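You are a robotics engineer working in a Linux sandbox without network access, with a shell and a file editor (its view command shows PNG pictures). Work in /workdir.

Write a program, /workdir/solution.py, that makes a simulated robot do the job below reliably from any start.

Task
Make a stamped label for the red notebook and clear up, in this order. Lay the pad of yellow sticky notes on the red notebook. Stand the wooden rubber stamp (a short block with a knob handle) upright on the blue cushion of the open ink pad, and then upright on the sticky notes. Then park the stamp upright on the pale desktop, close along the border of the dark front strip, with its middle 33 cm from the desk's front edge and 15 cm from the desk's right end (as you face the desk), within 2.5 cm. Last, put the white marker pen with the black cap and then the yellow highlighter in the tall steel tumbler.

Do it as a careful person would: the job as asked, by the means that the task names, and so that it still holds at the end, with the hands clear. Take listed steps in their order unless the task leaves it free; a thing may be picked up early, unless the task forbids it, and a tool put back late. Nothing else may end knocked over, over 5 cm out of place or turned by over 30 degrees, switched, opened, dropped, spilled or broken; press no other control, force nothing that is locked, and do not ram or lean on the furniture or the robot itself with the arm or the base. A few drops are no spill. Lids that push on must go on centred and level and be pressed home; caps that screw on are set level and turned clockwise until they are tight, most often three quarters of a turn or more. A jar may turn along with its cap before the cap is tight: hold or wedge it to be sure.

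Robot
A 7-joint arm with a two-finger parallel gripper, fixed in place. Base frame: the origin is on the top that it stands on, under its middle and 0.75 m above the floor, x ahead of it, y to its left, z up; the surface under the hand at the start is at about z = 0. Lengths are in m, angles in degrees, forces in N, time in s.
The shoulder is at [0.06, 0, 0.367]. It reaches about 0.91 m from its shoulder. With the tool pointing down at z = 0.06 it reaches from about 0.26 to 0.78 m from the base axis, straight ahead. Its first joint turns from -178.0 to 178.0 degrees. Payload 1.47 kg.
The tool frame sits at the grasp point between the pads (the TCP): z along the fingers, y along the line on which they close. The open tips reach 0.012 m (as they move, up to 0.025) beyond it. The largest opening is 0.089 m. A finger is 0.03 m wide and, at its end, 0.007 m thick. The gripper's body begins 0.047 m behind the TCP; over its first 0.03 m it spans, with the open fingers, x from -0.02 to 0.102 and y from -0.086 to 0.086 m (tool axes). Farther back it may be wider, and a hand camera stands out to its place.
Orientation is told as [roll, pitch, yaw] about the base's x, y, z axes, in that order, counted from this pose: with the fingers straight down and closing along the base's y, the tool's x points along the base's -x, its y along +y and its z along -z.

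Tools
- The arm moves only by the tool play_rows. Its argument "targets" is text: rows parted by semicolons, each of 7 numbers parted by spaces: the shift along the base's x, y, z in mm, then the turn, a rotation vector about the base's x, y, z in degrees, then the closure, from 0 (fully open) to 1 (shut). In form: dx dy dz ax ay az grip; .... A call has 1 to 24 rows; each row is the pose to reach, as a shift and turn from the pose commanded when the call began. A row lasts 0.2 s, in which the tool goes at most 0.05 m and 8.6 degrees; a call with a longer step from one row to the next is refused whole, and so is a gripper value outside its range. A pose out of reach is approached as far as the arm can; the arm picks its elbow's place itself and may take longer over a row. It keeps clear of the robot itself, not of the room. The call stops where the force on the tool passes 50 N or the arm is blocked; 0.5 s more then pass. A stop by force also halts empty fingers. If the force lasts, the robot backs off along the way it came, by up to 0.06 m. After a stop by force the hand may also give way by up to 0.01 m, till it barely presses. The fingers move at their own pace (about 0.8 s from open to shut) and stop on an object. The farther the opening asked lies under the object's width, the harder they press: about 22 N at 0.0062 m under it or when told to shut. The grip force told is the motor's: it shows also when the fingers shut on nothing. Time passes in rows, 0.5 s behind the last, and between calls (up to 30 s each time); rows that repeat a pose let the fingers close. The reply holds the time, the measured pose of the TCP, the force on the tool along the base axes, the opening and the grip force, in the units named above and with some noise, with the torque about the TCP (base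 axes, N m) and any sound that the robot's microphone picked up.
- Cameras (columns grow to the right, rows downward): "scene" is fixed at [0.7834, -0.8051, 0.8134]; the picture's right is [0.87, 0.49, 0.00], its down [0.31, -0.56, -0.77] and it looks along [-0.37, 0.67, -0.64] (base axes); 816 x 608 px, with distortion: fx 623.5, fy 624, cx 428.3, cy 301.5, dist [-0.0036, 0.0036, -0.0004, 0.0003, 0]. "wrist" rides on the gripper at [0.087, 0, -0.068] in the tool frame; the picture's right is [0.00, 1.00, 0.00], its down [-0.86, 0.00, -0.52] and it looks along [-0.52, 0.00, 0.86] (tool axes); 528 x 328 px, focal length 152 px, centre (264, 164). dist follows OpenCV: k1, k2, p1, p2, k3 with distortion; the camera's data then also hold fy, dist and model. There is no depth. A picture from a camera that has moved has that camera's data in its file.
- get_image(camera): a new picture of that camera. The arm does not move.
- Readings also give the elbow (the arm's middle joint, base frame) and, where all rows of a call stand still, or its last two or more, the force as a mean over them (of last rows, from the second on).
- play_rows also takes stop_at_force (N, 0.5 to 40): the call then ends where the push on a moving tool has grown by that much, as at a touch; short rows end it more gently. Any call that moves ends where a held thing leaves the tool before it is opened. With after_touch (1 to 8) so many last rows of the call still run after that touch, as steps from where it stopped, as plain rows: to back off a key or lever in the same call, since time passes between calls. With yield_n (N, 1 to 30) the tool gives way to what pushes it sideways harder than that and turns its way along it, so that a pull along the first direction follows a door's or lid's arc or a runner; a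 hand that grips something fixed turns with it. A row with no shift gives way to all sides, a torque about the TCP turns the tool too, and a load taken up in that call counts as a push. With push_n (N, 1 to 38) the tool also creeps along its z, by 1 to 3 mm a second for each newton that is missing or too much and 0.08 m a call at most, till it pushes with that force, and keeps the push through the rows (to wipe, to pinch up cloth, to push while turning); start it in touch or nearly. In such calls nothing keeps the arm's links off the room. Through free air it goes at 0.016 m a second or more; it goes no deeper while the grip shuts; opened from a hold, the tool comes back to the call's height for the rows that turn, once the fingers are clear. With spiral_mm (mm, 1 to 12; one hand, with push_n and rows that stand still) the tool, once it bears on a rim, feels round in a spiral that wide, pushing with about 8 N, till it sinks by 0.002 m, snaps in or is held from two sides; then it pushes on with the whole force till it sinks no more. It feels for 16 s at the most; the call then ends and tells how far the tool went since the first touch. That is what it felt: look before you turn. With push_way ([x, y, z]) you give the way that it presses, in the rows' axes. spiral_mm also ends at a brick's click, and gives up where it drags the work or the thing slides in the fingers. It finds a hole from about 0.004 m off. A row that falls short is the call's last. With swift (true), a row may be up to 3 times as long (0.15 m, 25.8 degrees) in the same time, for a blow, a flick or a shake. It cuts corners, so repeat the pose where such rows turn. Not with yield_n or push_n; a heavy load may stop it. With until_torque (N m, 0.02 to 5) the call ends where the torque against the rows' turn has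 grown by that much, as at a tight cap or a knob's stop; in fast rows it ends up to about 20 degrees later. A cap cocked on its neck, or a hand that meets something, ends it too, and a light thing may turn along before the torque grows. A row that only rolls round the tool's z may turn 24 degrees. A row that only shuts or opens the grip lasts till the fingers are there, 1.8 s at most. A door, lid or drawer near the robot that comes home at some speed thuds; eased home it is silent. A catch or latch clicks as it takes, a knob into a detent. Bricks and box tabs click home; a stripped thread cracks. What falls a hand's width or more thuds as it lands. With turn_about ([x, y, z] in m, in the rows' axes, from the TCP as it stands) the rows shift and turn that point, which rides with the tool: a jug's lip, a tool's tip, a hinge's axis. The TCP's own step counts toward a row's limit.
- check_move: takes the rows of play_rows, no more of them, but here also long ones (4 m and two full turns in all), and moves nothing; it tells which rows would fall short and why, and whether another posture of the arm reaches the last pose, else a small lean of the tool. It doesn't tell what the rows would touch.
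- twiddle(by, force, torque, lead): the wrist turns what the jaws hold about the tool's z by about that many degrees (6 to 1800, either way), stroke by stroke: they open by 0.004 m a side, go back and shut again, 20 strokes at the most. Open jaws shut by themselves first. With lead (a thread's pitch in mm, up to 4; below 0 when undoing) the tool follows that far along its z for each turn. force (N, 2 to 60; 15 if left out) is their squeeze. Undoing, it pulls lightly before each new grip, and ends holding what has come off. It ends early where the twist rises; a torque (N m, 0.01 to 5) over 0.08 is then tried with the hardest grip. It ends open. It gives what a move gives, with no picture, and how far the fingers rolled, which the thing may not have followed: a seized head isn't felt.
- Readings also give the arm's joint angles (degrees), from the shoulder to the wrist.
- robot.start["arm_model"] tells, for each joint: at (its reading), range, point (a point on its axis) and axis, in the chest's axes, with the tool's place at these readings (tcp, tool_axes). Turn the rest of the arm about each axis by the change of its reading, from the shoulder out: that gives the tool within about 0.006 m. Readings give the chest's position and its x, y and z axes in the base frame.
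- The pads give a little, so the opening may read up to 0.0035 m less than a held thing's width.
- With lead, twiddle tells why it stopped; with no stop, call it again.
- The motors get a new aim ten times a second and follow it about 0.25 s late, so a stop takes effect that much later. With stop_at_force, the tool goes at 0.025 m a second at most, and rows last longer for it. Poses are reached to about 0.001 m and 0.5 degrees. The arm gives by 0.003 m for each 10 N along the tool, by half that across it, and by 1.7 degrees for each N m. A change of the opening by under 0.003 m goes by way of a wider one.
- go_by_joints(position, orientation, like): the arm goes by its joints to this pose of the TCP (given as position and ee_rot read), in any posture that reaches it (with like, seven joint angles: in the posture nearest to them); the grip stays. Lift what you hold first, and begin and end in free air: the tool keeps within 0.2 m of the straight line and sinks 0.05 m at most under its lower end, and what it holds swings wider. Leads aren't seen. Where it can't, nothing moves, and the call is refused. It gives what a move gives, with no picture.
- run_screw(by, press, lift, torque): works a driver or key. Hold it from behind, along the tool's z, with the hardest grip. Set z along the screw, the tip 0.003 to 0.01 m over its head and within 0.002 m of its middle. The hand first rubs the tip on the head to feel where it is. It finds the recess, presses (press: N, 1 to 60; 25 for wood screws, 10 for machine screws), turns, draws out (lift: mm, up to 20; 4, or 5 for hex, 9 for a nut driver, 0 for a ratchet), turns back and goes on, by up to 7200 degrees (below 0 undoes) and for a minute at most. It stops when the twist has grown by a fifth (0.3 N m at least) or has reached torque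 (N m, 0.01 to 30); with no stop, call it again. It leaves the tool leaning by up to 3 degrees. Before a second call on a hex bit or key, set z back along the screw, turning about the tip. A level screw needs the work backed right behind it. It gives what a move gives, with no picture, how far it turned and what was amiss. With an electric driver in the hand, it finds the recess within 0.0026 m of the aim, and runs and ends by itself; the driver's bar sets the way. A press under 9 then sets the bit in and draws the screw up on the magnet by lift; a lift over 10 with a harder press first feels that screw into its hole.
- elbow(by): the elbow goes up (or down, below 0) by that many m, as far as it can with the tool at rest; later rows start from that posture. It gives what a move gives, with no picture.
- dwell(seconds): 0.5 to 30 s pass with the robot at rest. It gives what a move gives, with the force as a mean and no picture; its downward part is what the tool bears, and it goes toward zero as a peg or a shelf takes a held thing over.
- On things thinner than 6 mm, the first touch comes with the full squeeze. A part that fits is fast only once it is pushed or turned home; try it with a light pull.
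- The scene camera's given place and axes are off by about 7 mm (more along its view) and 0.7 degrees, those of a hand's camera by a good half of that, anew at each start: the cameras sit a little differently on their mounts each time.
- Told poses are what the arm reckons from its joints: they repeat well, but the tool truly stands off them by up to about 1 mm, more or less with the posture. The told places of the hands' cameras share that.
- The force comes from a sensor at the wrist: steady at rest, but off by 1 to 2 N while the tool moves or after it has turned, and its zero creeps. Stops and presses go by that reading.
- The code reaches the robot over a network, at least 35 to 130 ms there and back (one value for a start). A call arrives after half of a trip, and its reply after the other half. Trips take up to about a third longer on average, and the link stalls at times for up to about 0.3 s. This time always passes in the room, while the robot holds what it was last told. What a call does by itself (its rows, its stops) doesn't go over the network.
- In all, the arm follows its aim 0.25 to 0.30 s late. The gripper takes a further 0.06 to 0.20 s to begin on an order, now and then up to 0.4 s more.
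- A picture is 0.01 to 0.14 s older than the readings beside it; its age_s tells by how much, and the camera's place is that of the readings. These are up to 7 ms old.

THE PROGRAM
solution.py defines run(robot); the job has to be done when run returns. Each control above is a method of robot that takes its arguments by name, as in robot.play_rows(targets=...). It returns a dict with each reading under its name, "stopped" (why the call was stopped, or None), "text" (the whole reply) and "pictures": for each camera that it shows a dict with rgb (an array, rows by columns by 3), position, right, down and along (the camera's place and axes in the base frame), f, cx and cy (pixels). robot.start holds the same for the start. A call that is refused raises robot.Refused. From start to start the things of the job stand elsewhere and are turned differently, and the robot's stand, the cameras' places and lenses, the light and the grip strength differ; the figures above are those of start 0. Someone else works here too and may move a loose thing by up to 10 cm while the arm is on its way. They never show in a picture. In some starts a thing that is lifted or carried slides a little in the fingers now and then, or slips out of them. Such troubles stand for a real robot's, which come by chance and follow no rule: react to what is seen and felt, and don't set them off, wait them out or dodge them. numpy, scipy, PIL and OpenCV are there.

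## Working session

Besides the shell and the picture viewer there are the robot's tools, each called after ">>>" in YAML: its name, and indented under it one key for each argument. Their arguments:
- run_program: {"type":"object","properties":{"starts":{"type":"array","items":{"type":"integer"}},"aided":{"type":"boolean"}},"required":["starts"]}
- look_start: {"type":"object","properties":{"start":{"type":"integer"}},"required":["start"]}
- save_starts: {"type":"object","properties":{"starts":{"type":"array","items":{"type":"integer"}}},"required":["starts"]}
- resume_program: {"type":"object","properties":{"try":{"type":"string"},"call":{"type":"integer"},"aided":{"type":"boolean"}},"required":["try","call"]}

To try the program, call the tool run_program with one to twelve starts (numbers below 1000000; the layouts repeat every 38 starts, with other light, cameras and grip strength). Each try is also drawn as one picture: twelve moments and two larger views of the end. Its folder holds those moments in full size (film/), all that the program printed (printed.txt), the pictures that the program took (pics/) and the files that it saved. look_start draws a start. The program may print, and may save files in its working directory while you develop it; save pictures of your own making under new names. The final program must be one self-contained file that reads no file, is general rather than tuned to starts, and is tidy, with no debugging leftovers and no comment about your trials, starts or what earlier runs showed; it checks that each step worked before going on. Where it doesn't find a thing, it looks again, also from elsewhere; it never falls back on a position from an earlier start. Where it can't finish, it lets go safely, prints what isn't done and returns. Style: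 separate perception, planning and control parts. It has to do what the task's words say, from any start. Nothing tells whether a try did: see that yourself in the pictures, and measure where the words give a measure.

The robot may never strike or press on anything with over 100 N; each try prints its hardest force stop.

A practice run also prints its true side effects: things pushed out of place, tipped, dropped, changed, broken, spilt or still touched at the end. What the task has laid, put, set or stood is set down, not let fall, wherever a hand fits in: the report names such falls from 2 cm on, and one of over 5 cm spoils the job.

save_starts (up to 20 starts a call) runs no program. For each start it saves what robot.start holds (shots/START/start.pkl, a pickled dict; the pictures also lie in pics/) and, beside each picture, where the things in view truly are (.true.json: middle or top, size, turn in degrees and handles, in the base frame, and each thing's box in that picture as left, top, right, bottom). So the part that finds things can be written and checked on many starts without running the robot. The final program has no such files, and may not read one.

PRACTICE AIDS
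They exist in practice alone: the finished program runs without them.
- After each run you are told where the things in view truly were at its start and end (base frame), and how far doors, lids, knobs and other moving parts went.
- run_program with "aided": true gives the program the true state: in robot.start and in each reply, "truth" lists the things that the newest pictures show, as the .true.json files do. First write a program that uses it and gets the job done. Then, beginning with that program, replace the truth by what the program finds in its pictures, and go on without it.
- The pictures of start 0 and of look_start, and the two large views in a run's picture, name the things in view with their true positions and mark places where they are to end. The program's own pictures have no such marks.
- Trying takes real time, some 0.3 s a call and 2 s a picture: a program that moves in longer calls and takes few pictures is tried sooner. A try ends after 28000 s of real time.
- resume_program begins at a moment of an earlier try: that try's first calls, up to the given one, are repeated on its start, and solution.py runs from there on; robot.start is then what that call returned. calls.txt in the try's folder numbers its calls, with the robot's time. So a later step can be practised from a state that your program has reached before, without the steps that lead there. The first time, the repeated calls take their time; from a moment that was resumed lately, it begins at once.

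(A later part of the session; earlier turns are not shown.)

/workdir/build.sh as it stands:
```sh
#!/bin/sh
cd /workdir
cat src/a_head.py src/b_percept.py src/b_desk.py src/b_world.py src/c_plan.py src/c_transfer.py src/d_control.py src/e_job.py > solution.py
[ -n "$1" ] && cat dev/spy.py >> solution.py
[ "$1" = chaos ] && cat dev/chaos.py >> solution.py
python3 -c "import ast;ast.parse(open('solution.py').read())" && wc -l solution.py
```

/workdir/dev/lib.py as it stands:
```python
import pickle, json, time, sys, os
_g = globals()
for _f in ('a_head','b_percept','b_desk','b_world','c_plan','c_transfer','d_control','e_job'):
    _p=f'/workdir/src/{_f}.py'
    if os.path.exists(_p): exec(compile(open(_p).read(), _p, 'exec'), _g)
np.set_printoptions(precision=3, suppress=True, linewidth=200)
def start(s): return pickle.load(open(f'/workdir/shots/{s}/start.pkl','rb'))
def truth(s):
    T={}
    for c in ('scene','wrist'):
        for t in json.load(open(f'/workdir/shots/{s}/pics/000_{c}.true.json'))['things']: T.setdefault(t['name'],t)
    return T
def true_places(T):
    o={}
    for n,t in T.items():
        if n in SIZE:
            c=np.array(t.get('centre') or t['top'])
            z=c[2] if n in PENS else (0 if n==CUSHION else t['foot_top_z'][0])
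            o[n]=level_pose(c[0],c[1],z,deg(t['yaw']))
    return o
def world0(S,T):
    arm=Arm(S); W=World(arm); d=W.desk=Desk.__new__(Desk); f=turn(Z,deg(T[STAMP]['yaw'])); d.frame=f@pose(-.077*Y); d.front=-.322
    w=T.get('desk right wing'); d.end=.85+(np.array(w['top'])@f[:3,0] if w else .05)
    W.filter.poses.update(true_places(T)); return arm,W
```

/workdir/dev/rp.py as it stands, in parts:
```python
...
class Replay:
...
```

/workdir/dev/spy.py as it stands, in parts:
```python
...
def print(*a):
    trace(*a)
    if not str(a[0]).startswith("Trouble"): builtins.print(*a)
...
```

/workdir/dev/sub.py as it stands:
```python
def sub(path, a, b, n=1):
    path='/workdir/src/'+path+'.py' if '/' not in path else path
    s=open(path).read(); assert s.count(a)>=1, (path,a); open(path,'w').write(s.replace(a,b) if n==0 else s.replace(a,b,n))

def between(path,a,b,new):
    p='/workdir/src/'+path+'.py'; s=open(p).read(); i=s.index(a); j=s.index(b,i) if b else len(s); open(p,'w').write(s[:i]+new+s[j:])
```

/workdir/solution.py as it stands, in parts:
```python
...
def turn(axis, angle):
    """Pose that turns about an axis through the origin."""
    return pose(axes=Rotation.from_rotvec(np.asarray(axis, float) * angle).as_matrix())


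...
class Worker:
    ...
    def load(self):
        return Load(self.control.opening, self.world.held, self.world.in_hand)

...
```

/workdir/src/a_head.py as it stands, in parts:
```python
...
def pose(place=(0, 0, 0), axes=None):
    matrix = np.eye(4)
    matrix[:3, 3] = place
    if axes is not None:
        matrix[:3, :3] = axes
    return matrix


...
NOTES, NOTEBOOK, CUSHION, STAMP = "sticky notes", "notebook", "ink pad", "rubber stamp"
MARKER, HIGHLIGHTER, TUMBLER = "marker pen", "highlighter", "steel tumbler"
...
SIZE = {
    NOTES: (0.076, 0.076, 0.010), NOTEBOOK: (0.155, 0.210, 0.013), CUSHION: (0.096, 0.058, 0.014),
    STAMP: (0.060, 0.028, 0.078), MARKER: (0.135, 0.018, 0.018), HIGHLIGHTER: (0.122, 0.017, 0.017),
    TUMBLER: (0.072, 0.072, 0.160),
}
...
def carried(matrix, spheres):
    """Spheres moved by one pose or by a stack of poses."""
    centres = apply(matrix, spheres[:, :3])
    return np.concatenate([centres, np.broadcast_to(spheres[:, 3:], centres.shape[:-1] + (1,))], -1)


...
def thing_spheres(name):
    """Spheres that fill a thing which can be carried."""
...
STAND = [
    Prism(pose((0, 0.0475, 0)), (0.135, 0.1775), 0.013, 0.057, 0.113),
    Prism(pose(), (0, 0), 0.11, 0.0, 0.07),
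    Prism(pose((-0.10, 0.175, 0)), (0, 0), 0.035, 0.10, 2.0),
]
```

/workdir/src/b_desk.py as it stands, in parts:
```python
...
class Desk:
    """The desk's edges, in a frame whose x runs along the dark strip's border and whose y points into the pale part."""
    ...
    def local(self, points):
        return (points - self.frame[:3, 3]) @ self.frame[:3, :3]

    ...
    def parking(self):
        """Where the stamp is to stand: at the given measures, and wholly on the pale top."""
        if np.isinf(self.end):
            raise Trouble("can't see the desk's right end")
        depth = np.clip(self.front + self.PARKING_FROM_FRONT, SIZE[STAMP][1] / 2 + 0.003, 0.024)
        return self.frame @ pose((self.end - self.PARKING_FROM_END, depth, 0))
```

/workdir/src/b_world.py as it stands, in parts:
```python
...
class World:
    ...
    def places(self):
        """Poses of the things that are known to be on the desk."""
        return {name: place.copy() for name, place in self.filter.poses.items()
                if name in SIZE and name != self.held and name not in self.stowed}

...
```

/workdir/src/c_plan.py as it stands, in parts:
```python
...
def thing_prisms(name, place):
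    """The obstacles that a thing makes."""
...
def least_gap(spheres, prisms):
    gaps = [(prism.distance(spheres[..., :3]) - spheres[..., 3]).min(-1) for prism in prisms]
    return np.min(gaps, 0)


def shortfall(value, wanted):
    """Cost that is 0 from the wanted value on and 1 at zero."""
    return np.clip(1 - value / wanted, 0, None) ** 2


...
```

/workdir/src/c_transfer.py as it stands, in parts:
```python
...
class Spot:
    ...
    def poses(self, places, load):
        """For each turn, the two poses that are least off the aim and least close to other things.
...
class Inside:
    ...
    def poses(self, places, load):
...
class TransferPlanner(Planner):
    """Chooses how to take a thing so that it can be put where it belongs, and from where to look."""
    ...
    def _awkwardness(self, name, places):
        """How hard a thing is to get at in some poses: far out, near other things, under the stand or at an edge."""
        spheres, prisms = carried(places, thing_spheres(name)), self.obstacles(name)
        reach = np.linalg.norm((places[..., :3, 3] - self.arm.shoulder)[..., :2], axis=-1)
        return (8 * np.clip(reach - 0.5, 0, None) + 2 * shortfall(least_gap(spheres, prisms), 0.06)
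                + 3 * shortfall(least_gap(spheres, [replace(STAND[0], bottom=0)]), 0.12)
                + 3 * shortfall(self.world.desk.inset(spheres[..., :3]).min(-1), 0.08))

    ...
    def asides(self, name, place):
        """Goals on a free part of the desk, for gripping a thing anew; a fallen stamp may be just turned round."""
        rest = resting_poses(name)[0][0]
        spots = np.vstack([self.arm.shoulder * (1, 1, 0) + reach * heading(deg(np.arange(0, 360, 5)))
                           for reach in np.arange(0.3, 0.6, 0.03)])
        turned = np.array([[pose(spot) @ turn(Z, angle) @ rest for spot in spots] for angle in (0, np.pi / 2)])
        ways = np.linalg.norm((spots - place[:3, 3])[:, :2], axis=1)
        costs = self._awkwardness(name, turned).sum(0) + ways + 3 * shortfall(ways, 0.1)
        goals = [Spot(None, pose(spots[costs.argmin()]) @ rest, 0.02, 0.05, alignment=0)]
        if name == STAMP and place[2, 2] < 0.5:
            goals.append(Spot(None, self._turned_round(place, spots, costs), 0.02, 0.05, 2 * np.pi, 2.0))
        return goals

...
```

```bash
cd /workdir/dev; export OMP_NUM_THREADS=1 OPENBLAS_NUM_THREADS=1
cat > a1.py <<'E'
from lib import *
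out=[]
for s in range(38):
    S,T=start(s),truth(s)
    if STAMP not in T: continue
    arm,W=world0(S,T); P=TransferPlanner(arm,W); row=[]
    for n in (MARKER,HIGHLIGHTER,STAMP):
        if n not in W.places(): continue
        g=P.asides(n,W.places()[n])[0]; loc=W.desk.local(g.offset[:3,3])
        gap=least_gap(carried(g.offset,thing_spheres(n)),[p for k,pl in W.places().items() if k!=n for p in thing_prisms(k,pl)]+STAND)
        row.append((loc[1],gap))
    out+=row
out=np.array(out); print(len(out),'depth pct',np.percentile(out[:,0],[0,10,50,90,95,100]),'gap pct',np.percentile(out[:,1],[0,5,10,50]))
E
python3 a1.py
cat > ed1.py <<'E'
from sub import *
sub('c_transfer','''        costs = self._awkwardness(name, turned).sum(0) + ways + 3 * shortfall(ways, 0.1)
''','''        room_behind = Desk.FREE_DEPTH - self.world.desk.local(spots)[:, 1] - SIZE[name][0] / 2
        costs = (self._awkwardness(name, turned).sum(0) + ways + 3 * shortfall(ways, 0.1)
                 + 6 * shortfall(room_behind, 0.08))
''')
E
python3 ed1.py; python3 a1.py
cat > a2.py <<'E'
from rp import *
r=Replay('051_start288'); W=r.W
W.filter.poses[NOTES]=W.filter.poses[NOTEBOOK]@pose(.013*Z); W.filter.poses[STAMP]=W.desk.parking()
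g=r.P.asides(MARKER,W.places()[MARKER])[0]; print(g.offset[:3,3],W.desk.local(g.offset[:3,3]))
E
python3 a2.py
```

```text
114 depth pct [-0.222 -0.208 -0.041  0.126  0.144  0.162] gap pct [0.044 0.05  0.054 0.072]
114 depth pct [-0.222 -0.208 -0.046  0.114  0.123  0.16 ] gap pct [0.042 0.049 0.054 0.072]
[-0.033 -0.347  0.009] [ 0.223 -0.195  0.009]
```

```bash
cd /workdir/dev; export OMP_NUM_THREADS=1 OPENBLAS_NUM_THREADS=1
sed -i 's/row.append((loc\[1\],gap))/row.append((loc[0],gap))/' a1.py; python3 a1.py; cd ..; ./build.sh; python3 dev/unused.py; awk 'length>120' solution.py | wc -l; md5sum solution.py; python3 -c "
import ast;ast.parse(open('solution.py').read())"
```

```text
114 depth pct [-0.33   0.217  0.359  0.496  0.535  0.54 ] gap pct [0.042 0.049 0.054 0.072]
2477 solution.py
def run
local approaches {'place'}
local approaches {'place'}
0
007907324d789e11ff6f05fd7b08f764  solution.py
```

```bash
cd /workdir/dev; export OMP_NUM_THREADS=1 OPENBLAS_NUM_THREADS=1
cat > ed1.py <<'E'
from sub import *
sub('c_transfer','''        turned = np.array([[pose(spot) @ turn(Z, angle) @ rest for spot in spots] for angle in (0, np.pi / 2)])
''','''        spots = spots[self.world.desk.local(spots)[:, 0] > 0.05]
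        turned = np.array([[pose(spot) @ turn(Z, angle) @ rest for spot in spots] for angle in (0, np.pi / 2)])
''')
E
sed -i 's/row.append((loc\[0\],gap))/row.append((loc[0],gap)); (loc[0]<.15) and print(s,n,W.desk.local(W.places()[n][:3,3]),loc)/' a1.py; python3 a1.py; python3 ed1.py; python3 a1.py; cd ..; ./build.sh; python3 dev/unused.py; awk 'length>120' solution.py | wc -l; md5sum solution.py; sed -n 303,330p src/c_transfer.py
```

```text
17 marker pen [0.339 0.071 0.009] [-0.284 -0.164  0.009]
20 rubber stamp [0.669 0.026 0.   ] [ 0.138 -0.213  0.   ]
21 marker pen [0.253 0.145 0.009] [-0.328  0.111  0.009]
26 marker pen [ 0.216 -0.004  0.009] [-0.284 -0.164  0.009]
28 marker pen [0.435 0.143 0.009] [-0.191 -0.199  0.009]
31 highlighter [ 0.253 -0.204  0.009] [-0.262 -0.193  0.009]
35 marker pen [0.22  0.092 0.009] [-0.33   0.077  0.009]
114 depth pct [-0.33   0.217  0.359  0.496  0.535  0.54 ] gap pct [0.042 0.049 0.054 0.072]
20 rubber stamp [0.669 0.026 0.   ] [ 0.138 -0.213  0.   ]
26 marker pen [ 0.216 -0.004  0.009] [ 0.112 -0.218  0.009]
35 marker pen [0.22  0.092 0.009] [ 0.112 -0.218  0.009]
114 depth pct [0.112 0.232 0.359 0.511 0.538 0.562] gap pct [0.034 0.048 0.051 0.068]
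2478 solution.py
def run
local approaches {'place'}
local approaches {'place'}
0
be40fc228b536aada0d1bb90c4899761  solution.py
    def _turned_round(self, place, spots, costs):
        """The pose, on one of some spots, from which a fallen stamp is stood up most easily."""
        lying = resting_way(STAMP, place)
        level = turn(Z, -bearing(-lying[:3, 2])) @ pose((lying[2, 3] + 0.005) * Z, lying[:3, :3])
        choices = list(itertools.product(cheapest(costs, 40), deg([0, -35, 35])))
        frames = np.array([level_pose(*spots[k], self.arm.outward(spots[k]) + swing) for k, swing in choices])
        grip = pinch(apply(level, KNOB_HEIGHT * Z[None])[0], 0.0, deg(58), 0, HELD_WIDTH[STAMP], 0.004)
        efforts = [self.rate(frames @ grip @ pose(-back * Z), Load(OPEN_WIDTH[STAMP]), self.obstacles(STAMP))[1]
                   for back in (0, 0.07)]
        totals = np.minimum(sum(efforts), 50) + [costs[k] + abs(swing) for k, swing in choices]
        return frames[totals.argmin()] @ level

    def asides(self, name, place):
        """Goals on a free part of the desk, for gripping a thing anew; a fallen stamp may be just turned round."""
        rest = resting_poses(name)[0][0]
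        spots = np.vstack([self.arm.shoulder * (1, 1, 0) + reach * heading(deg(np.arange(0, 360, 5)))
                           for reach in np.arange(0.3, 0.6, 0.03)])
        spots = spots[self.world.desk.local(spots)[:, 0] > 0.05]
        turned = np.array([[pose(spot) @ turn(Z, angle) @ rest for spot in spots] for angle in (0, np.pi / 2)])
        ways = np.linalg.norm((spots - place[:3, 3])[:, :2], axis=1)
        room_behind = Desk.FREE_DEPTH - self.world.desk.local(spots)[:, 1] - SIZE[name][0] / 2
        costs = (self._awkwardness(name, turned).sum(0) + ways + 3 * shortfall(ways, 0.1)
                 + 6 * shortfall(room_behind, 0.08))
        goals = [Spot(None, pose(spots[costs.argmin()]) @ rest, 0.02, 0.05, alignment=0)]
        if name == STAMP and place[2, 2] < 0.5:
            goals.append(Spot(None, self._turned_round(place, spots, costs), 0.02, 0.05, 2 * np.pi, 2.0))
        return goals
```

>>> run_program:
  starts: [313,314,315,316,317,318,319,320,321,322,323,364]
  aided: false

```text
start 313: the program ran to its end; ended at 396 s after 231 calls; force stops 0; side effects: none; picture: runs/052_start313/film.png
truly, at the start (base frame, m): sticky notes middle [0.82, -0.206, 0.005], turned -128.0 degrees; notebook middle [0.622, -0.32, 0.007], turned -82.0 degrees; rubber stamp middle [0.957, -0.023, 0.039], turned 0.0 degrees; ink pad top [0.769, 0.009, 0.014], turned 109.0 degrees; desk right wing top [0.2, 0.02, 0.0], turned 0.0 degrees; marker pen middle [0.254, -0.047, 0.009], turned 35.0 degrees; steel tumbler middle [0.443, 0.112, 0.08], turned 32.0 degrees; highlighter middle [0.588, -0.161, 0.009], turned -41.0 degrees
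truly, at the end (base frame, m): sticky notes middle [0.625, -0.321, 0.018], turned 178.0 degrees; notebook middle [0.622, -0.32, 0.007], turned -82.0 degrees; rubber stamp middle [0.901, -0.06, 0.039], turned -170.0 degrees; ink pad top [0.77, 0.009, 0.014], turned 109.0 degrees; desk right wing top [0.2, 0.02, 0.0], turned 0.0 degrees; marker pen middle [0.444, 0.111, 0.072], turned -45.0 degrees; steel tumbler middle [0.443, 0.112, 0.08], turned 32.0 degrees; highlighter middle [0.429, 0.122, 0.065], turned 115.0 degrees
truly, parts that move: disc write button slides from 0 (shut) to 2 (open) mm: -0 at the start, -0 to -0 on the way, -0 at the end; right charger spring contact slides from 0 (shut) to 4 (open) mm: -0 at the start, -0 to -0 on the way, -0 at the end; disc writer lid turns from 0 (shut) to 100 (open) degrees: -0 at the start, -0 to -0 on the way, -0 at the end; left charger spring contact slides from 0 (shut) to 4 (open) mm: -0 at the start, -0 to -0 on the way, -0 at the end; black disc case lid turns from 0 (shut) to 170 (open) degrees: -0 at the start, -0 to -0 on the way, -0 at the end; white disc case lid turns from 0 (shut) to 170 (open) degrees: -0 at the start, -0 to -0 on the way, -0 at the end; copy button slides from 0 (shut) to 2 (open) mm: -0 at the start, -0 to -0 on the way, -0 at the end

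start 314: the program ran to its end; ended at 288 s after 163 calls; force stops 0; side effects: none; picture: runs/052_start314/film.png
truly, at the start (base frame, m): sticky notes middle [0.805, -0.359, 0.005], turned -90.0 degrees; notebook middle [0.476, -0.148, 0.007], turned -74.0 degrees; rubber stamp middle [0.871, -0.23, 0.039], turned 0.0 degrees; ink pad top [0.689, 0.094, 0.014], turned -135.0 degrees; desk right wing top [0.1, 0.02, 0.0], turned 0.0 degrees; marker pen middle [0.205, -0.085, 0.009], turned 173.0 degrees; steel tumbler middle [0.452, 0.098, 0.08], turned 97.0 degrees; highlighter middle [0.428, -0.009, 0.009], turned -3.0 degrees; battery charger middle [0.4, 0.289, 0.012], turned 0.0 degrees; rechargeable cell middle [0.467, 0.199, 0.007], turned -6.0 degrees; rechargeable cell middle [0.488, 0.184, 0.007], turned 5.0 degrees; rechargeable cell middle [0.523, 0.21, 0.007], turned -9.0 degrees; rechargeable cell middle [0.507, 0.3, 0.007], turned 24.0 degrees; disc write button middle [0.244, 0.2, 0.032], slid to -0.0 (shut 0.0, open 0.002); disc writer lid middle [0.19, 0.293, 0.048], turned to -0.0 degrees (shut 0.0, open 100.0); black disc case lid middle [0.63, 0.26, 0.009], turned to -0.0 degrees (shut 0.0, open 170.0)
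truly, at the end (base frame, m): sticky notes middle [0.479, -0.15, 0.018], turned -64.0 degrees; notebook middle [0.476, -0.148, 0.007], turned -74.0 degrees; rubber stamp middle [0.798, -0.058, 0.039], turned 0.0 degrees; ink pad top [0.689, 0.094, 0.014], turned -135.0 degrees; desk right wing top [0.1, 0.02, 0.0], turned 0.0 degrees; steel tumbler middle [0.452, 0.098, 0.08], turned 97.0 degrees
truly, parts that move: disc write button slides from 0 (shut) to 2 (open) mm: -0 at the start, -0 to -0 on the way, -0 at the end; disc writer lid turns from 0 (shut) to 100 (open) degrees: -0 at the start, -0 to -0 on the way, -0 at the end; black disc case lid turns from 0 (shut) to 170 (open) degrees: -0 at the start, -0 to -0 on the way, -0 at the end; right charger spring contact slides from 0 (shut) to 4 (open) mm: -0 at the start, -0 to -0 on the way, -0 at the end; white disc case lid turns from 0 (shut) to 170 (open) degrees: -0 at the start, -0 to -0 on the way, -0 at the end; left charger spring contact slides from 0 (shut) to 4 (open) mm: -0 at the start, -0 to -0 on the way, -0 at the end

start 315: the program ran to its end; ended at 287 s after 173 calls; force stops 0; side effects: none; picture: runs/052_start315/film.png
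truly, at the start (base frame, m): sticky notes middle [0.821, -0.36, 0.005], turned -127.0 degrees; notebook middle [0.418, -0.323, 0.007], turned 79.0 degrees; rubber stamp middle [0.616, -0.021, 0.039], turned 0.0 degrees; ink pad top [0.727, 0.06, 0.014], turned 21.0 degrees; desk right wing top [0.1, 0.02, 0.0], turned 0.0 degrees; marker pen middle [0.484, -0.074, 0.009], turned -35.0 degrees; steel tumbler middle [0.233, 0.078, 0.08], turned -92.0 degrees; highlighter middle [0.233, -0.047, 0.009], turned -40.0 degrees
truly, at the end (base frame, m): sticky notes middle [0.42, -0.321, 0.018], turned -11.0 degrees; notebook middle [0.418, -0.323, 0.007], turned 79.0 degrees; rubber stamp middle [0.799, -0.059, 0.039], turned 0.0 degrees; ink pad top [0.728, 0.06, 0.014], turned 22.0 degrees; desk right wing top [0.1, 0.02, 0.0], turned 0.0 degrees; steel tumbler middle [0.233, 0.078, 0.08], turned -92.0 degrees
truly, parts that move: right charger spring contact slides from 0 (shut) to 4 (open) mm: -0 at the start, -0 to -0 on the way, -0 at the end; disc write button slides from 0 (shut) to 2 (open) mm: -0 at the start, -0 to -0 on the way, -0 at the end; black disc case lid turns from 0 (shut) to 170 (open) degrees: -0 at the start, -0 to -0 on the way, -0 at the end; white disc case lid turns from 0 (shut) to 170 (open) degrees: -0 at the start, -0 to -0 on the way, -0 at the end; left charger spring contact slides from 0 (shut) to 4 (open) mm: -0 at the start, -0 to -0 on the way, -0 at the end; disc writer lid turns from 0 (shut) to 100 (open) degrees: -0 at the start, -0 to -0 on the way, -0 at the end
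Trouble: a move ended early (stopped in row 2: the arm was blocked; the commanded pose is now the measured one).

start 316: the program ran to its end; ended at 256 s after 166 calls; force stops 0; side effects: none; picture: runs/052_start316/film.png
truly, at the start (base frame, m): sticky notes middle [0.602, -0.358, 0.005], turned 177.0 degrees; notebook middle [0.458, -0.158, 0.007], turned -178.0 degrees; rubber stamp middle [0.7, -0.126, 0.039], turned 0.0 degrees; ink pad top [0.64, 0.076, 0.014], turned 169.0 degrees; marker pen middle [0.262, 0.003, 0.009], turned -8.0 degrees; steel tumbler middle [0.321, 0.138, 0.08], turned 140.0 degrees; highlighter middle [0.091, -0.21, 0.009], turned -152.0 degrees; right charger spring contact middle [0.368, 0.306, 0.02], slid to -0.0 (shut 0.0, open 0.004); rechargeable cell middle [0.457, 0.3, 0.007], turned 24.0 degrees; rechargeable cell middle [0.473, 0.21, 0.007], turned -9.0 degrees; rechargeable cell middle [0.417, 0.199, 0.007], turned -6.0 degrees; rechargeable cell middle [0.438, 0.184, 0.007], turned 5.0 degrees; left charger spring contact middle [0.332, 0.306, 0.02], slid to -0.0 (shut 0.0, open 0.004); battery charger middle [0.35, 0.289, 0.012], turned 0.0 degrees; black disc case lid middle [0.58, 0.26, 0.009], turned to -0.0 degrees (shut 0.0, open 170.0); blank disc middle [0.58, 0.26, 0.005], turned 20.0 degrees
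truly, at the end (base frame, m): sticky notes middle [0.457, -0.16, 0.018], turned -178.0 degrees; notebook middle [0.458, -0.158, 0.007], turned -178.0 degrees; rubber stamp middle [0.75, -0.059, 0.039], turned 180.0 degrees; ink pad top [0.641, 0.076, 0.014], turned 169.0 degrees; marker pen middle [0.318, 0.137, 0.072], turned 94.0 degrees; steel tumbler middle [0.321, 0.138, 0.08], turned 140.0 degrees; highlighter middle [0.304, 0.151, 0.065], turned 99.0 degrees
truly, parts that move: right charger spring contact slides from 0 (shut) to 4 (open) mm: -0 at the start, -0 to -0 on the way, -0 at the end; left charger spring contact slides from 0 (shut) to 4 (open) mm: -0 at the start, -0 to -0 on the way, -0 at the end; black disc case lid turns from 0 (shut) to 170 (open) degrees: -0 at the start, -0 to -0 on the way, -0 at the end; white disc case lid turns from 0 (shut) to 170 (open) degrees: -0 at the start, -0 to -0 on the way, -0 at the end; disc write button slides from 0 (shut) to 2 (open) mm: -0 at the start, -0 to -0 on the way, -0 at the end; disc writer lid turns from 0 (shut) to 100 (open) degrees: -0 at the start, -0 to -0 on the way, -0 at the end

start 317: the program ran to its end; ended at 268 s after 159 calls; force stops 0; side effects: none; picture: runs/052_start317/film.png
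truly, at the start (base frame, m): sticky notes middle [0.856, -0.221, 0.005], turned -175.0 degrees; notebook middle [0.501, -0.139, 0.007], turned -52.0 degrees; rubber stamp middle [0.689, -0.168, 0.039], turned 0.0 degrees; ink pad top [0.814, 0.04, 0.014], turned 46.0 degrees; desk right wing top [0.1, 0.02, 0.0], turned 0.0 degrees; marker pen middle [0.25, 0.114, 0.009], turned 165.0 degrees; steel tumbler middle [0.546, 0.077, 0.08], turned -42.0 degrees; highlighter middle [0.227, -0.057, 0.009], turned -58.0 degrees; disc write button middle [0.244, 0.2, 0.032], slid to -0.0 (shut 0.0, open 0.002)
truly, at the end (base frame, m): sticky notes middle [0.504, -0.143, 0.018], turned -131.0 degrees; notebook middle [0.501, -0.139, 0.007], turned -52.0 degrees; rubber stamp middle [0.801, -0.059, 0.039], turned 180.0 degrees; ink pad top [0.814, 0.04, 0.014], turned 46.0 degrees; desk right wing top [0.1, 0.02, 0.0], turned 0.0 degrees; marker pen middle [0.545, 0.08, 0.072], turned 73.0 degrees; steel tumbler middle [0.546, 0.077, 0.08], turned -42.0 degrees; highlighter middle [0.528, 0.091, 0.065], turned 76.0 degrees
truly, parts that move: disc write button slides from 0 (shut) to 2 (open) mm: -0 at the start, -0 to -0 on the way, -0 at the end; black disc case lid turns from 0 (shut) to 170 (open) degrees: -0 at the start, -0 to -0 on the way, -0 at the end; right charger spring contact slides from 0 (shut) to 4 (open) mm: -0 at the start, -0 to -0 on the way, -0 at the end; white disc case lid turns from 0 (shut) to 170 (open) degrees: -0 at the start, -0 to -0 on the way, -0 at the end; disc writer lid turns from 0 (shut) to 100 (open) degrees: -0 at the start, -0 to -0 on the way, -0 at the end; left charger spring contact slides from 0 (shut) to 4 (open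) mm: -0 at the start, -0 to -0 on the way, -0 at the end

start 318: the program ran to its end; ended at 261 s after 159 calls; force stops 0; side effects: none; picture: runs/052_start318/film.png
truly, at the start (base frame, m): sticky notes middle [0.772, -0.213, 0.005], turned 65.0 degrees; notebook middle [0.486, -0.261, 0.007], turned 133.0 degrees; rubber stamp middle [0.843, -0.119, 0.039], turned 0.0 degrees; ink pad top [0.621, -0.045, 0.014], turned -85.0 degrees; desk right wing top [0.1, 0.02, 0.0], turned 0.0 degrees; marker pen middle [0.222, 0.099, 0.009], turned -4.0 degrees; steel tumbler middle [0.637, 0.127, 0.08], turned -35.0 degrees; highlighter middle [0.25, -0.361, 0.009], turned 175.0 degrees; left charger spring contact middle [0.382, 0.306, 0.02], slid to -0.0 (shut 0.0, open 0.004); battery charger middle [0.4, 0.289, 0.012], turned 0.0 degrees; rechargeable cell middle [0.467, 0.199, 0.007], turned -6.0 degrees; disc write button middle [0.244, 0.2, 0.032], slid to -0.0 (shut 0.0, open 0.002); rechargeable cell middle [0.488, 0.184, 0.007], turned 5.0 degrees; rechargeable cell middle [0.507, 0.3, 0.007], turned 24.0 degrees; rechargeable cell middle [0.523, 0.21, 0.007], turned -9.0 degrees; disc writer lid middle [0.19, 0.293, 0.048], turned to -0.0 degrees (shut 0.0, open 100.0)
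truly, at the end (base frame, m): sticky notes middle [0.484, -0.26, 0.018], turned -47.0 degrees; notebook middle [0.486, -0.261, 0.007], turned 133.0 degrees; rubber stamp middle [0.8, -0.06, 0.039], turned 180.0 degrees; ink pad top [0.621, -0.045, 0.014], turned -85.0 degrees; desk right wing top [0.1, 0.02, 0.0], turned 0.0 degrees; marker pen middle [0.651, 0.129, 0.072], turned 38.0 degrees; steel tumbler middle [0.637, 0.127, 0.08], turned -35.0 degrees; highlighter middle [0.622, 0.137, 0.065], turned 82.0 degrees
truly, parts that move: left charger spring contact slides from 0 (shut) to 4 (open) mm: -0 at the start, -0 to -0 on the way, -0 at the end; disc write button slides from 0 (shut) to 2 (open) mm: -0 at the start, -0 to -0 on the way, -0 at the end; disc writer lid turns from 0 (shut) to 100 (open) degrees: -0 at the start, -0 to -0 on the way, -0 at the end; black disc case lid turns from 0 (shut) to 170 (open) degrees: -0 at the start, -0 to -0 on the way, -0 at the end; right charger spring contact slides from 0 (shut) to 4 (open) mm: -0 at the start, -0 to -0 on the way, -0 at the end; white disc case lid turns from 0 (shut) to 170 (open) degrees: -0 at the start, -0 to -0 on the way, -0 at the end

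start 319: the program ran to its end; ended at 264 s after 160 calls; force stops 0; side effects: none; picture: runs/052_start319/film.png
truly, at the start (base frame, m): sticky notes middle [0.889, -0.098, 0.005], turned -21.0 degrees; notebook middle [0.571, -0.195, 0.007], turned -171.0 degrees; rubber stamp middle [0.836, -0.26, 0.039], turned 0.0 degrees; ink pad top [0.8, 0.035, 0.014], turned 89.0 degrees; desk right wing top [0.1, 0.02, 0.0], turned 0.0 degrees; marker pen middle [0.396, 0.113, 0.009], turned -177.0 degrees; steel tumbler middle [0.505, -0.013, 0.08], turned 115.0 degrees; highlighter middle [0.247, -0.228, 0.009], turned -79.0 degrees
truly, at the end (base frame, m): sticky notes middle [0.568, -0.195, 0.018], turned -151.0 degrees; notebook middle [0.571, -0.195, 0.007], turned -171.0 degrees; rubber stamp middle [0.8, -0.057, 0.039], turned 179.0 degrees; ink pad top [0.801, 0.034, 0.014], turned 90.0 degrees; desk right wing top [0.1, 0.02, 0.0], turned 0.0 degrees; marker pen middle [0.503, -0.006, 0.072], turned 43.0 degrees; steel tumbler middle [0.505, -0.013, 0.08], turned 115.0 degrees; highlighter middle [0.497, -0.029, 0.065], turned 113.0 degrees
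truly, parts that move: disc write button slides from 0 (shut) to 2 (open) mm: -0 at the start, -0 to -0 on the way, -0 at the end; black disc case lid turns from 0 (shut) to 170 (open) degrees: -0 at the start, -0 to -0 on the way, -0 at the end; right charger spring contact slides from 0 (shut) to 4 (open) mm: -0 at the start, -0 to -0 on the way, -0 at the end; white disc case lid turns from 0 (shut) to 170 (open) degrees: -0 at the start, -0 to -0 on the way, -0 at the end; disc writer lid turns from 0 (shut) to 100 (open) degrees: -0 at the start, -0 to -0 on the way, -0 at the end; left charger spring contact slides from 0 (shut) to 4 (open) mm: -0 at the start, -0 to -0 on the way, -0 at the end

start 320: the program ran to its end; ended at 260 s after 164 calls; force stops 0; side effects: none; picture: runs/052_start320/film.png
truly, at the start (base frame, m): sticky notes middle [0.822, -0.29, 0.005], turned -37.0 degrees; notebook middle [0.484, -0.155, 0.007], turned 74.0 degrees; rubber stamp middle [0.842, -0.096, 0.039], turned 0.0 degrees; ink pad top [0.836, 0.08, 0.014], turned 107.0 degrees; desk right wing top [0.1, 0.02, 0.0], turned 0.0 degrees; marker pen middle [0.391, 0.048, 0.009], turned -81.0 degrees; steel tumbler middle [0.593, 0.073, 0.08], turned -48.0 degrees; highlighter middle [0.215, 0.074, 0.009], turned -119.0 degrees; rechargeable cell middle [0.488, 0.184, 0.007], turned 5.0 degrees; rechargeable cell middle [0.467, 0.199, 0.007], turned -6.0 degrees; disc write button middle [0.244, 0.2, 0.032], slid to -0.0 (shut 0.0, open 0.002); rechargeable cell middle [0.523, 0.21, 0.007], turned -9.0 degrees; right charger spring contact middle [0.418, 0.306, 0.02], slid to -0.0 (shut 0.0, open 0.004); battery charger middle [0.4,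 0.289, 0.012], turned 0.0 degrees; left charger spring contact middle [0.382, 0.306, 0.02], slid to -0.0 (shut 0.0, open 0.004); rechargeable cell middle [0.507, 0.3, 0.007], turned 24.0 degrees
truly, at the end (base frame, m): sticky notes middle [0.486, -0.153, 0.018], turned -96.0 degrees; notebook middle [0.484, -0.155, 0.007], turned 74.0 degrees; rubber stamp middle [0.8, -0.058, 0.039], turned 180.0 degrees; ink pad top [0.836, 0.079, 0.014], turned 107.0 degrees; desk right wing top [0.1, 0.02, 0.0], turned 0.0 degrees; marker pen middle [0.605, 0.075, 0.071], turned 19.0 degrees; steel tumbler middle [0.593, 0.073, 0.08], turned -47.0 degrees; highlighter middle [0.575, 0.085, 0.065], turned -67.0 degrees
truly, parts that move: disc write button slides from 0 (shut) to 2 (open) mm: -0 at the start, -0 to -0 on the way, -0 at the end; right charger spring contact slides from 0 (shut) to 4 (open) mm: -0 at the start, -0 to -0 on the way, -0 at the end; left charger spring contact slides from 0 (shut) to 4 (open) mm: -0 at the start, -0 to -0 on the way, -0 at the end; black disc case lid turns from 0 (shut) to 170 (open) degrees: -0 at the start, -0 to -0 on the way, -0 at the end; white disc case lid turns from 0 (shut) to 170 (open) degrees: -0 at the start, -0 to -0 on the way, -0 at the end; disc writer lid turns from 0 (shut) to 100 (open) degrees: -0 at the start, -0 to -0 on the way, -0 at the end

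start 321: the program ran to its end; ended at 259 s after 163 calls; force stops 0; side effects: none; picture: runs/052_start321/film.png
truly, at the start (base frame, m): sticky notes middle [0.865, -0.235, 0.005], turned 97.0 degrees; notebook middle [0.458, -0.24, 0.007], turned 169.0 degrees; rubber stamp middle [0.798, -0.009, 0.039], turned 0.0 degrees; ink pad top [0.64, 0.002, 0.014], turned -29.0 degrees; marker pen middle [0.339, -0.006, 0.009], turned 46.0 degrees; steel tumbler middle [0.457, 0.064, 0.08], turned -25.0 degrees; highlighter middle [0.169, -0.156, 0.009], turned 150.0 degrees
truly, at the end (base frame, m): sticky notes middle [0.455, -0.242, 0.018], turned 169.0 degrees; notebook middle [0.458, -0.24, 0.007], turned 169.0 degrees; rubber stamp middle [0.802, -0.06, 0.039], turned -180.0 degrees; ink pad top [0.641, 0.002, 0.014], turned -29.0 degrees; desk right wing top [0.1, 0.02, 0.0], turned 0.0 degrees; steel tumbler middle [0.457, 0.064, 0.08], turned -25.0 degrees
truly, parts that move: disc write button slides from 0 (shut) to 2 (open) mm: -0 at the start, -0 to -0 on the way, -0 at the end; black disc case lid turns from 0 (shut) to 170 (open) degrees: -0 at the start, -0 to -0 on the way, -0 at the end; right charger spring contact slides from 0 (shut) to 4 (open) mm: -0 at the start, -0 to -0 on the way, -0 at the end; white disc case lid turns from 0 (shut) to 170 (open) degrees: -0 at the start, -0 to -0 on the way, -0 at the end; left charger spring contact slides from 0 (shut) to 4 (open) mm: -0 at the start, -0 to -0 on the way, -0 at the end; disc writer lid turns from 0 (shut) to 100 (open) degrees: -0 at the start, -0 to -0 on the way, -0 at the end

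start 322: the program ran to its end; ended at 310 s after 177 calls; force stops 0; side effects: none; picture: runs/052_start322/film.png
truly, at the start (base frame, m): sticky notes middle [0.855, -0.275, 0.005], turned -66.0 degrees; notebook middle [0.342, -0.339, 0.007], turned -86.0 degrees; rubber stamp middle [0.516, -0.172, 0.039], turned 0.0 degrees; ink pad top [0.61, 0.061, 0.014], turned -37.0 degrees; marker pen middle [0.238, -0.036, 0.009], turned 65.0 degrees; steel tumbler middle [0.34, 0.117, 0.08], turned 86.0 degrees; highlighter middle [0.409, -0.159, 0.009], turned -49.0 degrees
truly, at the end (base frame, m): sticky notes middle [0.34, -0.342, 0.018], turned -176.0 degrees; notebook middle [0.342, -0.339, 0.007], turned -86.0 degrees; rubber stamp middle [0.749, -0.059, 0.039], turned 0.0 degrees; ink pad top [0.61, 0.061, 0.014], turned -37.0 degrees; marker pen middle [0.35, 0.116, 0.072], turned 2.0 degrees; steel tumbler middle [0.34, 0.117, 0.08], turned 86.0 degrees
truly, parts that move: black disc case lid turns from 0 (shut) to 170 (open) degrees: -0 at the start, -0 to -0 on the way, -0 at the end; right charger spring contact slides from 0 (shut) to 4 (open) mm: -0 at the start, -0 to -0 on the way, -0 at the end; white disc case lid turns from 0 (shut) to 170 (open) degrees: -0 at the start, -0 to -0 on the way, -0 at the end; left charger spring contact slides from 0 (shut) to 4 (open) mm: -0 at the start, -0 to -0 on the way, -0 at the end; disc write button slides from 0 (shut) to 2 (open) mm: -0 at the start, -0 to -0 on the way, -0 at the end; disc writer lid turns from 0 (shut) to 100 (open) degrees: -0 at the start, -0 to -0 on the way, -0 at the end

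start 323: the program ran to its end; ended at 350 s after 218 calls; force stops 0; side effects: none; picture: runs/052_start323/film.png
truly, at the start (base frame, m): sticky notes middle [0.791, -0.31, 0.005], turned 10.0 degrees; notebook middle [0.58, -0.285, 0.007], turned -57.0 degrees; rubber stamp middle [0.67, 0.06, 0.039], turned 0.0 degrees; ink pad top [0.81, 0.102, 0.014], turned -95.0 degrees; desk right wing top [0.2, 0.02, 0.0], turned 0.0 degrees; marker pen middle [0.424, 0.113, 0.009], turned -116.0 degrees; steel tumbler middle [0.361, -0.056, 0.08], turned -174.0 degrees; highlighter middle [0.224, -0.008, 0.009], turned 23.0 degrees; disc write button middle [0.344, 0.2, 0.032], slid to -0.0 (shut 0.0, open 0.002); disc writer lid middle [0.29, 0.293, 0.048], turned to -0.0 degrees (shut 0.0, open 100.0); disc writer middle [0.29, 0.286, 0.022], turned 0.0 degrees
truly, at the end (base frame, m): sticky notes middle [0.582, -0.288, 0.018], turned 43.0 degrees; notebook middle [0.58, -0.285, 0.007], turned -57.0 degrees; rubber stamp middle [0.9, -0.06, 0.039], turned 170.0 degrees; ink pad top [0.809, 0.103, 0.014], turned -95.0 degrees; desk right wing top [0.2, 0.02, 0.0], turned 0.0 degrees; marker pen middle [0.357, -0.074, 0.072], turned -55.0 degrees; steel tumbler middle [0.361, -0.056, 0.08], turned -174.0 degrees
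truly, parts that move: disc write button slides from 0 (shut) to 2 (open) mm: -0 at the start, -0 to -0 on the way, -0 at the end; disc writer lid turns from 0 (shut) to 100 (open) degrees: -0 at the start, -0 to -0 on the way, -0 at the end; left charger spring contact slides from 0 (shut) to 4 (open) mm: -0 at the start, -0 to -0 on the way, -0 at the end; right charger spring contact slides from 0 (shut) to 4 (open) mm: -0 at the start, -0 to -0 on the way, -0 at the end; black disc case lid turns from 0 (shut) to 170 (open) degrees: -0 at the start, -0 to -0 on the way, -0 at the end; white disc case lid turns from 0 (shut) to 170 (open) degrees: -0 at the start, -0 to -0 on the way, -0 at the end
Trouble: the rubber stamp slipped out of the fingers.
Trouble: the marker pen slipped out of the fingers.

start 364: the program ran to its end; ended at 305 s after 169 calls; force stops 0; side effects: none; picture: runs/052_start364/film.png
truly, at the start (base frame, m): sticky notes middle [0.309, -0.752, 0.005], turned 24.0 degrees; notebook middle [0.156, -0.392, 0.007], turned -13.0 degrees; rubber stamp middle [0.359, -0.288, 0.039], turned -45.0 degrees; ink pad top [0.476, -0.412, 0.014], turned -109.0 degrees; marker pen middle [0.124, -0.081, 0.009], turned 48.0 degrees; steel tumbler middle [0.24, -0.17, 0.08], turned -42.0 degrees; highlighter middle [-0.168, -0.331, 0.009], turned -83.0 degrees; rechargeable cell middle [0.405, -0.144, 0.007], turned -40.0 degrees
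truly, at the end (base frame, m): sticky notes middle [0.158, -0.396, 0.018], turned 87.0 degrees; notebook middle [0.156, -0.392, 0.007], turned -13.0 degrees; rubber stamp middle [0.455, -0.539, 0.039], turned 135.0 degrees; ink pad top [0.477, -0.412, 0.014], turned -109.0 degrees; steel tumbler middle [0.24, -0.17, 0.08], turned -42.0 degrees; highlighter middle [0.24, -0.153, 0.065], turned 125.0 degrees
truly, parts that move: black disc case lid turns from 0 (shut) to 170 (open) degrees: -0 at the start, -0 to -0 on the way, -0 at the end; right charger spring contact slides from 0 (shut) to 4 (open) mm: -0 at the start, -0 to -0 on the way, -0 at the end; white disc case lid turns from 0 (shut) to 170 (open) degrees: -0 at the start, -0 to -0 on the way, -0 at the end; disc write button slides from 0 (shut) to 2 (open) mm: -0 at the start, -0 to -0 on the way, -0 at the end; disc writer lid turns from 0 (shut) to 100 (open) degrees: -0 at the start, -0 to -0 on the way, -0 at the end; left charger spring contact slides from 0 (shut) to 4 (open) mm: -0 at the start, -0 to -0 on the way, -0 at the end
```

```bash
cd /workdir; cp solution.py old/solution_052.py; rm -rf old/src_v11; cp -r src old/src_v11
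cat > /tmp/ends.txt <<'E'
313 0.77 0.009 0.625 -0.321 0.443 0.112
314 0.689 0.094 0.479 -0.15 0.452 0.098
315 0.728 0.06 0.42 -0.321 0.233 0.078
316 0.641 0.076 0.457 -0.16 0.321 0.138
317 0.814 0.04 0.504 -0.143 0.546 0.077
318 0.621 -0.045 0.484 -0.26 0.637 0.127
319 0.801 0.034 0.568 -0.195 0.505 -0.013
320 0.836 0.079 0.486 -0.153 0.593 0.073
321 0.641 0.002 0.455 -0.242 0.457 0.064
322 0.61 0.061 0.34 -0.342 0.34 0.117
323 0.809 0.103 0.582 -0.288 0.361 -0.056
364 0.477 -0.412 0.158 -0.396 0.24 -0.17
E
cd dev; export OMP_NUM_THREADS=1 OPENBLAS_NUM_THREADS=1; python3 ver.py 052 0 999
python3 - <<'E'
import json,glob,numpy as np
for f in sorted(glob.glob('/workdir/runs/052_start315/pics/*_wrist.json')):
    w=json.load(open(f)); al,dn=np.array(w['along']),np.array(w['down']); z=-.52*dn+.86*al; x=-.86*dn-.52*al
    print(f[-14:-11],(np.array(w['position'])-.087*x+.068*z).round(2),'tilt %.0f'%np.degrees(np.arccos(np.clip(-z[2],-1,1))),end=' | ')
E
echo; awk '{printf "%s:%s:%s ", $1,$2,substr($4,1,2)}' ../runs/052_start315/calls.txt; cat ../src/d_control.py
```

```text
000 [ 0.4  -0.22  0.43] tilt 0 | 004 [0.48 0.05 0.3 ] tilt 14 | 007 [ 0.37 -0.29  0.3 ] tilt 14 | 010 [ 0.73 -0.12  0.24] tilt 24 | 014 [ 0.77 -0.34  0.11] tilt 24 | 017 [ 0.77 -0.32  0.07] tilt 49 | 020 [ 0.76 -0.29  0.11] tilt 25 | 023 [ 0.79 -0.3   0.07] tilt 56 | 033 [ 0.76 -0.29  0.11] tilt 24 | 035 [ 0.82 -0.27  0.11] tilt 24 | 039 [ 0.8  -0.24  0.07] tilt 50 | 042 [ 0.84 -0.27  0.02] tilt 50 | 047 [ 0.84 -0.27  0.07] tilt 50 | 051 [ 0.41 -0.35  0.08] tilt 50 | 059 [ 0.4  -0.4   0.08] tilt 49 | 062 [ 0.57 -0.02  0.18] tilt 24 | 065 [ 0.62 -0.02  0.14] tilt 0 | 069 [ 0.62 -0.02  0.07] tilt 0 | 074 [ 0.62 -0.02  0.11] tilt 0 | 076 [0.73 0.06 0.13] tilt 0 | 084 [0.73 0.06 0.15] tilt 0 | 086 [0.68 0.06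 0.19] tilt 24 | 090 [0.73 0.06 0.15] tilt 0 | 094 [0.73 0.06 0.08] tilt 0 | 098 [0.73 0.06 0.13] tilt 0 | 100 [ 0.42 -0.32  0.14] tilt 0 | 108 [ 0.42 -0.32  0.16] tilt 0 | 110 [ 0.38 -0.29  0.2 ] tilt 24 | 112 [ 0.4  -0.31  0.16] tilt 14 | 116 [ 0.42 -0.32  0.09] tilt 14 | 121 [ 0.42 -0.32  0.14] tilt 14 | 123 [ 0.8  -0.06  0.12] tilt 12 | 131 [ 0.78 -0.06  0.14] tilt 14 | 135 [0.21 0.12 0.26] tilt 24 | 137 [ 0.46 -0.03  0.13] tilt 24 | 140 [ 0.43 -0.03  0.1 ] tilt 14 | 143 [ 0.45 -0.04  0.03] tilt 14 | 147 [ 0.44 -0.04  0.07] tilt 14 | 152 [0.27 0.1  0.3 ] tilt 85 | 157 [0.26 0.1  0.19] tilt 85 | 163 [0.21 0.12 0.26] tilt 24 | 165 [0.21 0.12 0.26] tilt 24 | 168 [ 0.28 -0.06  0.13] tilt 24 | 172 [ 0.29 -0.1   0.09] tilt 29 | 175 [ 0.27 -0.07  0.03] tilt 29 | 179 [ 0.27 -0.07  0.08] tilt 29 | 183 [0.26 0.07 0.3 ] tilt 61 | 188 [0.24 0.08 0.19] tilt 62 | 193 [0.21 0.12 0.26] tilt 25 | 196 [ 0.38 -0.29  0.12] tilt 25 | 198 [ 0.75 -0.05  0.18] tilt 24 | 
1:1.6:pl 2:6.5:go 3:6.6:ge 4:6.7:ge 5:9.4:go 6:9.5:ge 7:9.6:ge 8:12.2:go 9:12.3:ge 10:12.4:ge 11:44.3:go 12:44.4:ge 13:47.3:pl 14:49.0:go 15:49.1:ge 16:50.9:go 17:51.0:ge 18:53.1:pl 19:54.9:go 20:55.0:ge 21:56.4:pl 22:59.4:pl 23:63.2:pl 24:65.0:pl 25:67.2:go 26:68.4:go 27:68.5:ge 28:70.3:go 29:70.4:ge 30:72.3:pl 31:74.1:go 32:74.2:ge 33:75.2:pl 34:78.7:pl 35:78.8:ge 36:80.2:pl 37:81.0:pl 38:82.4:pl 39:82.5:ge 40:85.7:go 41:88.6:go 42:88.7:ge 43:88.8:ge 44:91.1:pl 45:93.3:pl 46:95.8:pl 47:97.1:pl 48:98.5:pl 49:98.6:ge 50:102.8:go 51:102.9:ge 52:105.4:pl 53:107.1:go 54:107.2:ge 55:108.3:pl 56:111.7:pl 57:111.8:ge 58:113.3:pl 59:114.2:pl 60:115.4:pl 61:115.5:ge 62:117.6:go 63:117.7:ge 64:117.8:ge 65:120.8:pl 66:122.9:pl 67:125.8:pl 68:127.0:pl 69:128.4:pl 70:128.5:ge 71:131.1:go 72:131.1:ge 73:133.9:pl 74:136.2:go 75:136.3:ge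 76:137.7:pl 77:141.1:pl 78:141.2:ge 79:143.7:pl 80:144.5:pl 81:145.8:pl 82:145.8:ge 83:148.4:go 84:148.5:ge 85:148.6:ge 86:150.5:pl 87:152.7:pl 88:155.4:pl 89:156.7:pl 90:158.2:pl 91:158.2:ge 92:161.6:go 93:161.7:ge 94:164.9:go 95:165.0:ge 96:166.5:pl 97:169.9:pl 98:170.0:ge 99:171.9:pl 100:172.8:pl 101:174.0:pl 102:174.1:ge 103:176.7:go 104:176.8:ge 105:176.9:ge 106:178.9:pl 107:181.0:pl 108:183.8:pl 109:185.1:pl 110:186.7:pl 111:186.8:ge 112:188.6:pl 113:191.4:go 114:193.1:go 115:193.2:ge 116:195.5:go 117:195.6:ge 118:199.9:go 119:200.0:ge 120:201.5:pl 121:205.0:pl 122:205.1:ge 123:207.5:pl 124:208.3:pl 125:209.5:pl 126:209.6:ge 127:213.0:go 128:214.5:go 129:215.5:go 130:215.6:ge 131:215.7:ge 132:217.8:pl 133:220.7:pl 134:225.1:pl 135:225.2:ge 136:226.7:pl 137:228.2:pl 138:229.6:pl 139:233.3:go 140:233.4:ge 141:234.6:go 142:234.7:ge 143:236.7:go 144:239.3:go 145:239.4:ge 146:244.3:go 147:248.0:go 148:248.1:ge 149:249.2:pl 150:252.7:pl 151:252.8:ge 152:254.6:pl 153:255.4:pl 154:256.7:pl 155:256.8:ge 156:259.9:go 157:262.4:go 158:262.5:ge 159:262.6:ge 160:264.1:pl 161:267.0:pl 162:271.0:pl 163:271.1:ge 164:272.5:pl 165:273.9:pl 166:277.6:go 167:277.7:ge 168:281.0:go 169:282.2:go 170:282.3:ge 171:284.5:go 172:284.6:ge 173:287.1:go 

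# =============================================================================
# Control
# =============================================================================

class Controller:
    """Makes the robot's calls and keeps its latest readings."""

    TOOL_DOWN = np.diag([-1.0, 1.0, -1.0])
    MOST_ROWS = 24

    def __init__(self, robot, arm):
        self.robot, self.arm = robot, arm
        self.readings = robot.start
        self.aim = self.tool
        self.closure = 1 - min(self.opening / FULL_OPENING, 1)

    @property
    def tool(self):
        turned = Rotation.from_euler("xyz", self.readings["ee_rot"], degrees=True).as_matrix()
        return pose(self.readings["position"], turned @ self.TOOL_DOWN)

    @property
    def joints(self):
        return deg(self.readings["joint angles"])

    @property
    def opening(self):
        return self.readings["finger_gap"]

    def _settle(self, reply, target):
        """Takes in a reply; tells whether the tool came to its target."""
        self.readings = reply
        distance, angle = pose_gap(self.tool, target)
        arrived = not reply["stopped"] and distance < 0.004 and angle < deg(2)
        self.aim = target if arrived else self.tool
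        return arrived

    def _play(self, targets, **options):
        for first in range(0, len(targets), self.MOST_ROWS):
            batch, rows = targets[first:first + self.MOST_ROWS], []
            for target in batch:
                shift = 1000 * (target[:3, 3] - self.aim[:3, 3])
                spin = Rotation.from_matrix(target[:3, :3] @ self.aim[:3, :3].T).as_rotvec(degrees=True)
                rows.append(" ".join(f"{value:.3f}" for value in (*shift, *spin, self.closure)))
            if not self._settle(self.robot.play_rows(targets="; ".join(rows), **options), batch[-1]):
                return False
        return True

    def _line(self, start, target, step):
        distance, angle = pose_gap(start, target)
        spin = Rotation.from_matrix(target[:3, :3] @ start[:3, :3].T).as_rotvec()
        return [pose(start[:3, 3] + part * (target[:3, 3] - start[:3, 3]),
                     Rotation.from_rotvec(part * spin).as_matrix() @ start[:3, :3])
                for part in np.linspace(0, 1, int(max(distance / step, angle / deg(6))) + 2)[1:]]

    def slide(self, target, step=0.02, touch=None):
        """Moves the tool in a straight line; tells whether it arrived.

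        With touch, the move ends where the push on the tool has grown by that force.
        """
        options = {"stop_at_force": touch} if touch else {}
        for _ in range(2):
            arrived = self._play(self._line(self.aim, target, step), **options)
            if arrived or self.readings["stopped"]:
                break
        return arrived

    def wipe(self, shift, force):
        """Moves the tool along a level top while it presses down on it."""
        self._play(self._line(self.aim, shifted(self.aim, shift), 0.004), push_n=force, push_way=[0, 0, -1])
        self.aim = self.tool

    def _swing(self, joints):
        target = self.arm.tool(joints)
        angles = Rotation.from_matrix(target[:3, :3] @ self.TOOL_DOWN).as_euler("xyz", degrees=True)
        return self._settle(self.robot.go_by_joints(
            position=target[:3, 3].tolist(), orientation=angles.tolist(), like=np.degrees(joints).tolist()), target)

    def _trace(self, start, end):
        stops = [self.aim, *self.arm.tool(np.linspace(start, end, 4)[1:])]
        return self._play([target for a, b in zip(stops, stops[1:]) for target in self._line(a, b, 0.02)])

    def _is_plain(self, path):
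        """Whether the tool keeps near its straight line along some postures, and hardly sinks under its ends."""
        places = self.arm.tool(path)[:, :3, 3]
        bow = np.linalg.norm(places - np.linspace(places[0], places[-1], len(places)), axis=1).max()
        return bow < 0.12 and places[:, 2].min() > places[[0, -1], 2].min() - 0.03

    def follow(self, goal):
        """Moves all joints evenly to a posture; tells whether the tool arrived.

        The move is made in plain pieces, since on others the robot takes ways of its own that ignore loose things.
        It refuses joint moves close to the furniture; there, rows trace the same way.
        """
        count = int(np.abs(goal - self.joints).max() / deg(12)) + 2
        path, done = np.linspace(self.joints, goal, count + 1), 0
        while done < count:
            ends = [end for end in range(done + 1, count + 1) if self._is_plain(path[done:end + 1])]
            for end in sorted({ends[0], ends[len(ends) // 2], *ends[-2:]}, reverse=True):
                try:
                    arrived = self._swing(path[end])
                    break
                except self.robot.Refused:
                    continue
            else:
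                arrived = self._trace(path[done], path[end])
            if not arrived:
                return False
            done = end
        return True

    def set_opening(self, opening):
        closure = float(np.clip(1 - opening / FULL_OPENING, 0, 1))
        if abs(closure - self.closure) > 0.01:
            self.closure = closure
            self._play([self.aim])
            if self.readings["stopped"]:
                self._play([self.aim])

    def grip(self, width):
        """Shuts the fingers on a thing of some width; tells whether it sits squarely between them.

        Fingers that shut on nothing would reach down to the desk, so they first go only part of the way.
        """
        tolerance = 0.006
        self.set_opening(width - 2 * tolerance)
        if self.opening > width - tolerance:
            self.set_opening(0)
        return -tolerance < self.opening - width < min(tolerance, 0.2 * width)

    def wait(self):
        """Lets a moment pass and takes new readings."""
        self.readings = self.robot.dwell(seconds=0.5)

    def picture(self, camera):
        return self.robot.get_image(camera=camera)["pictures"][camera]
```

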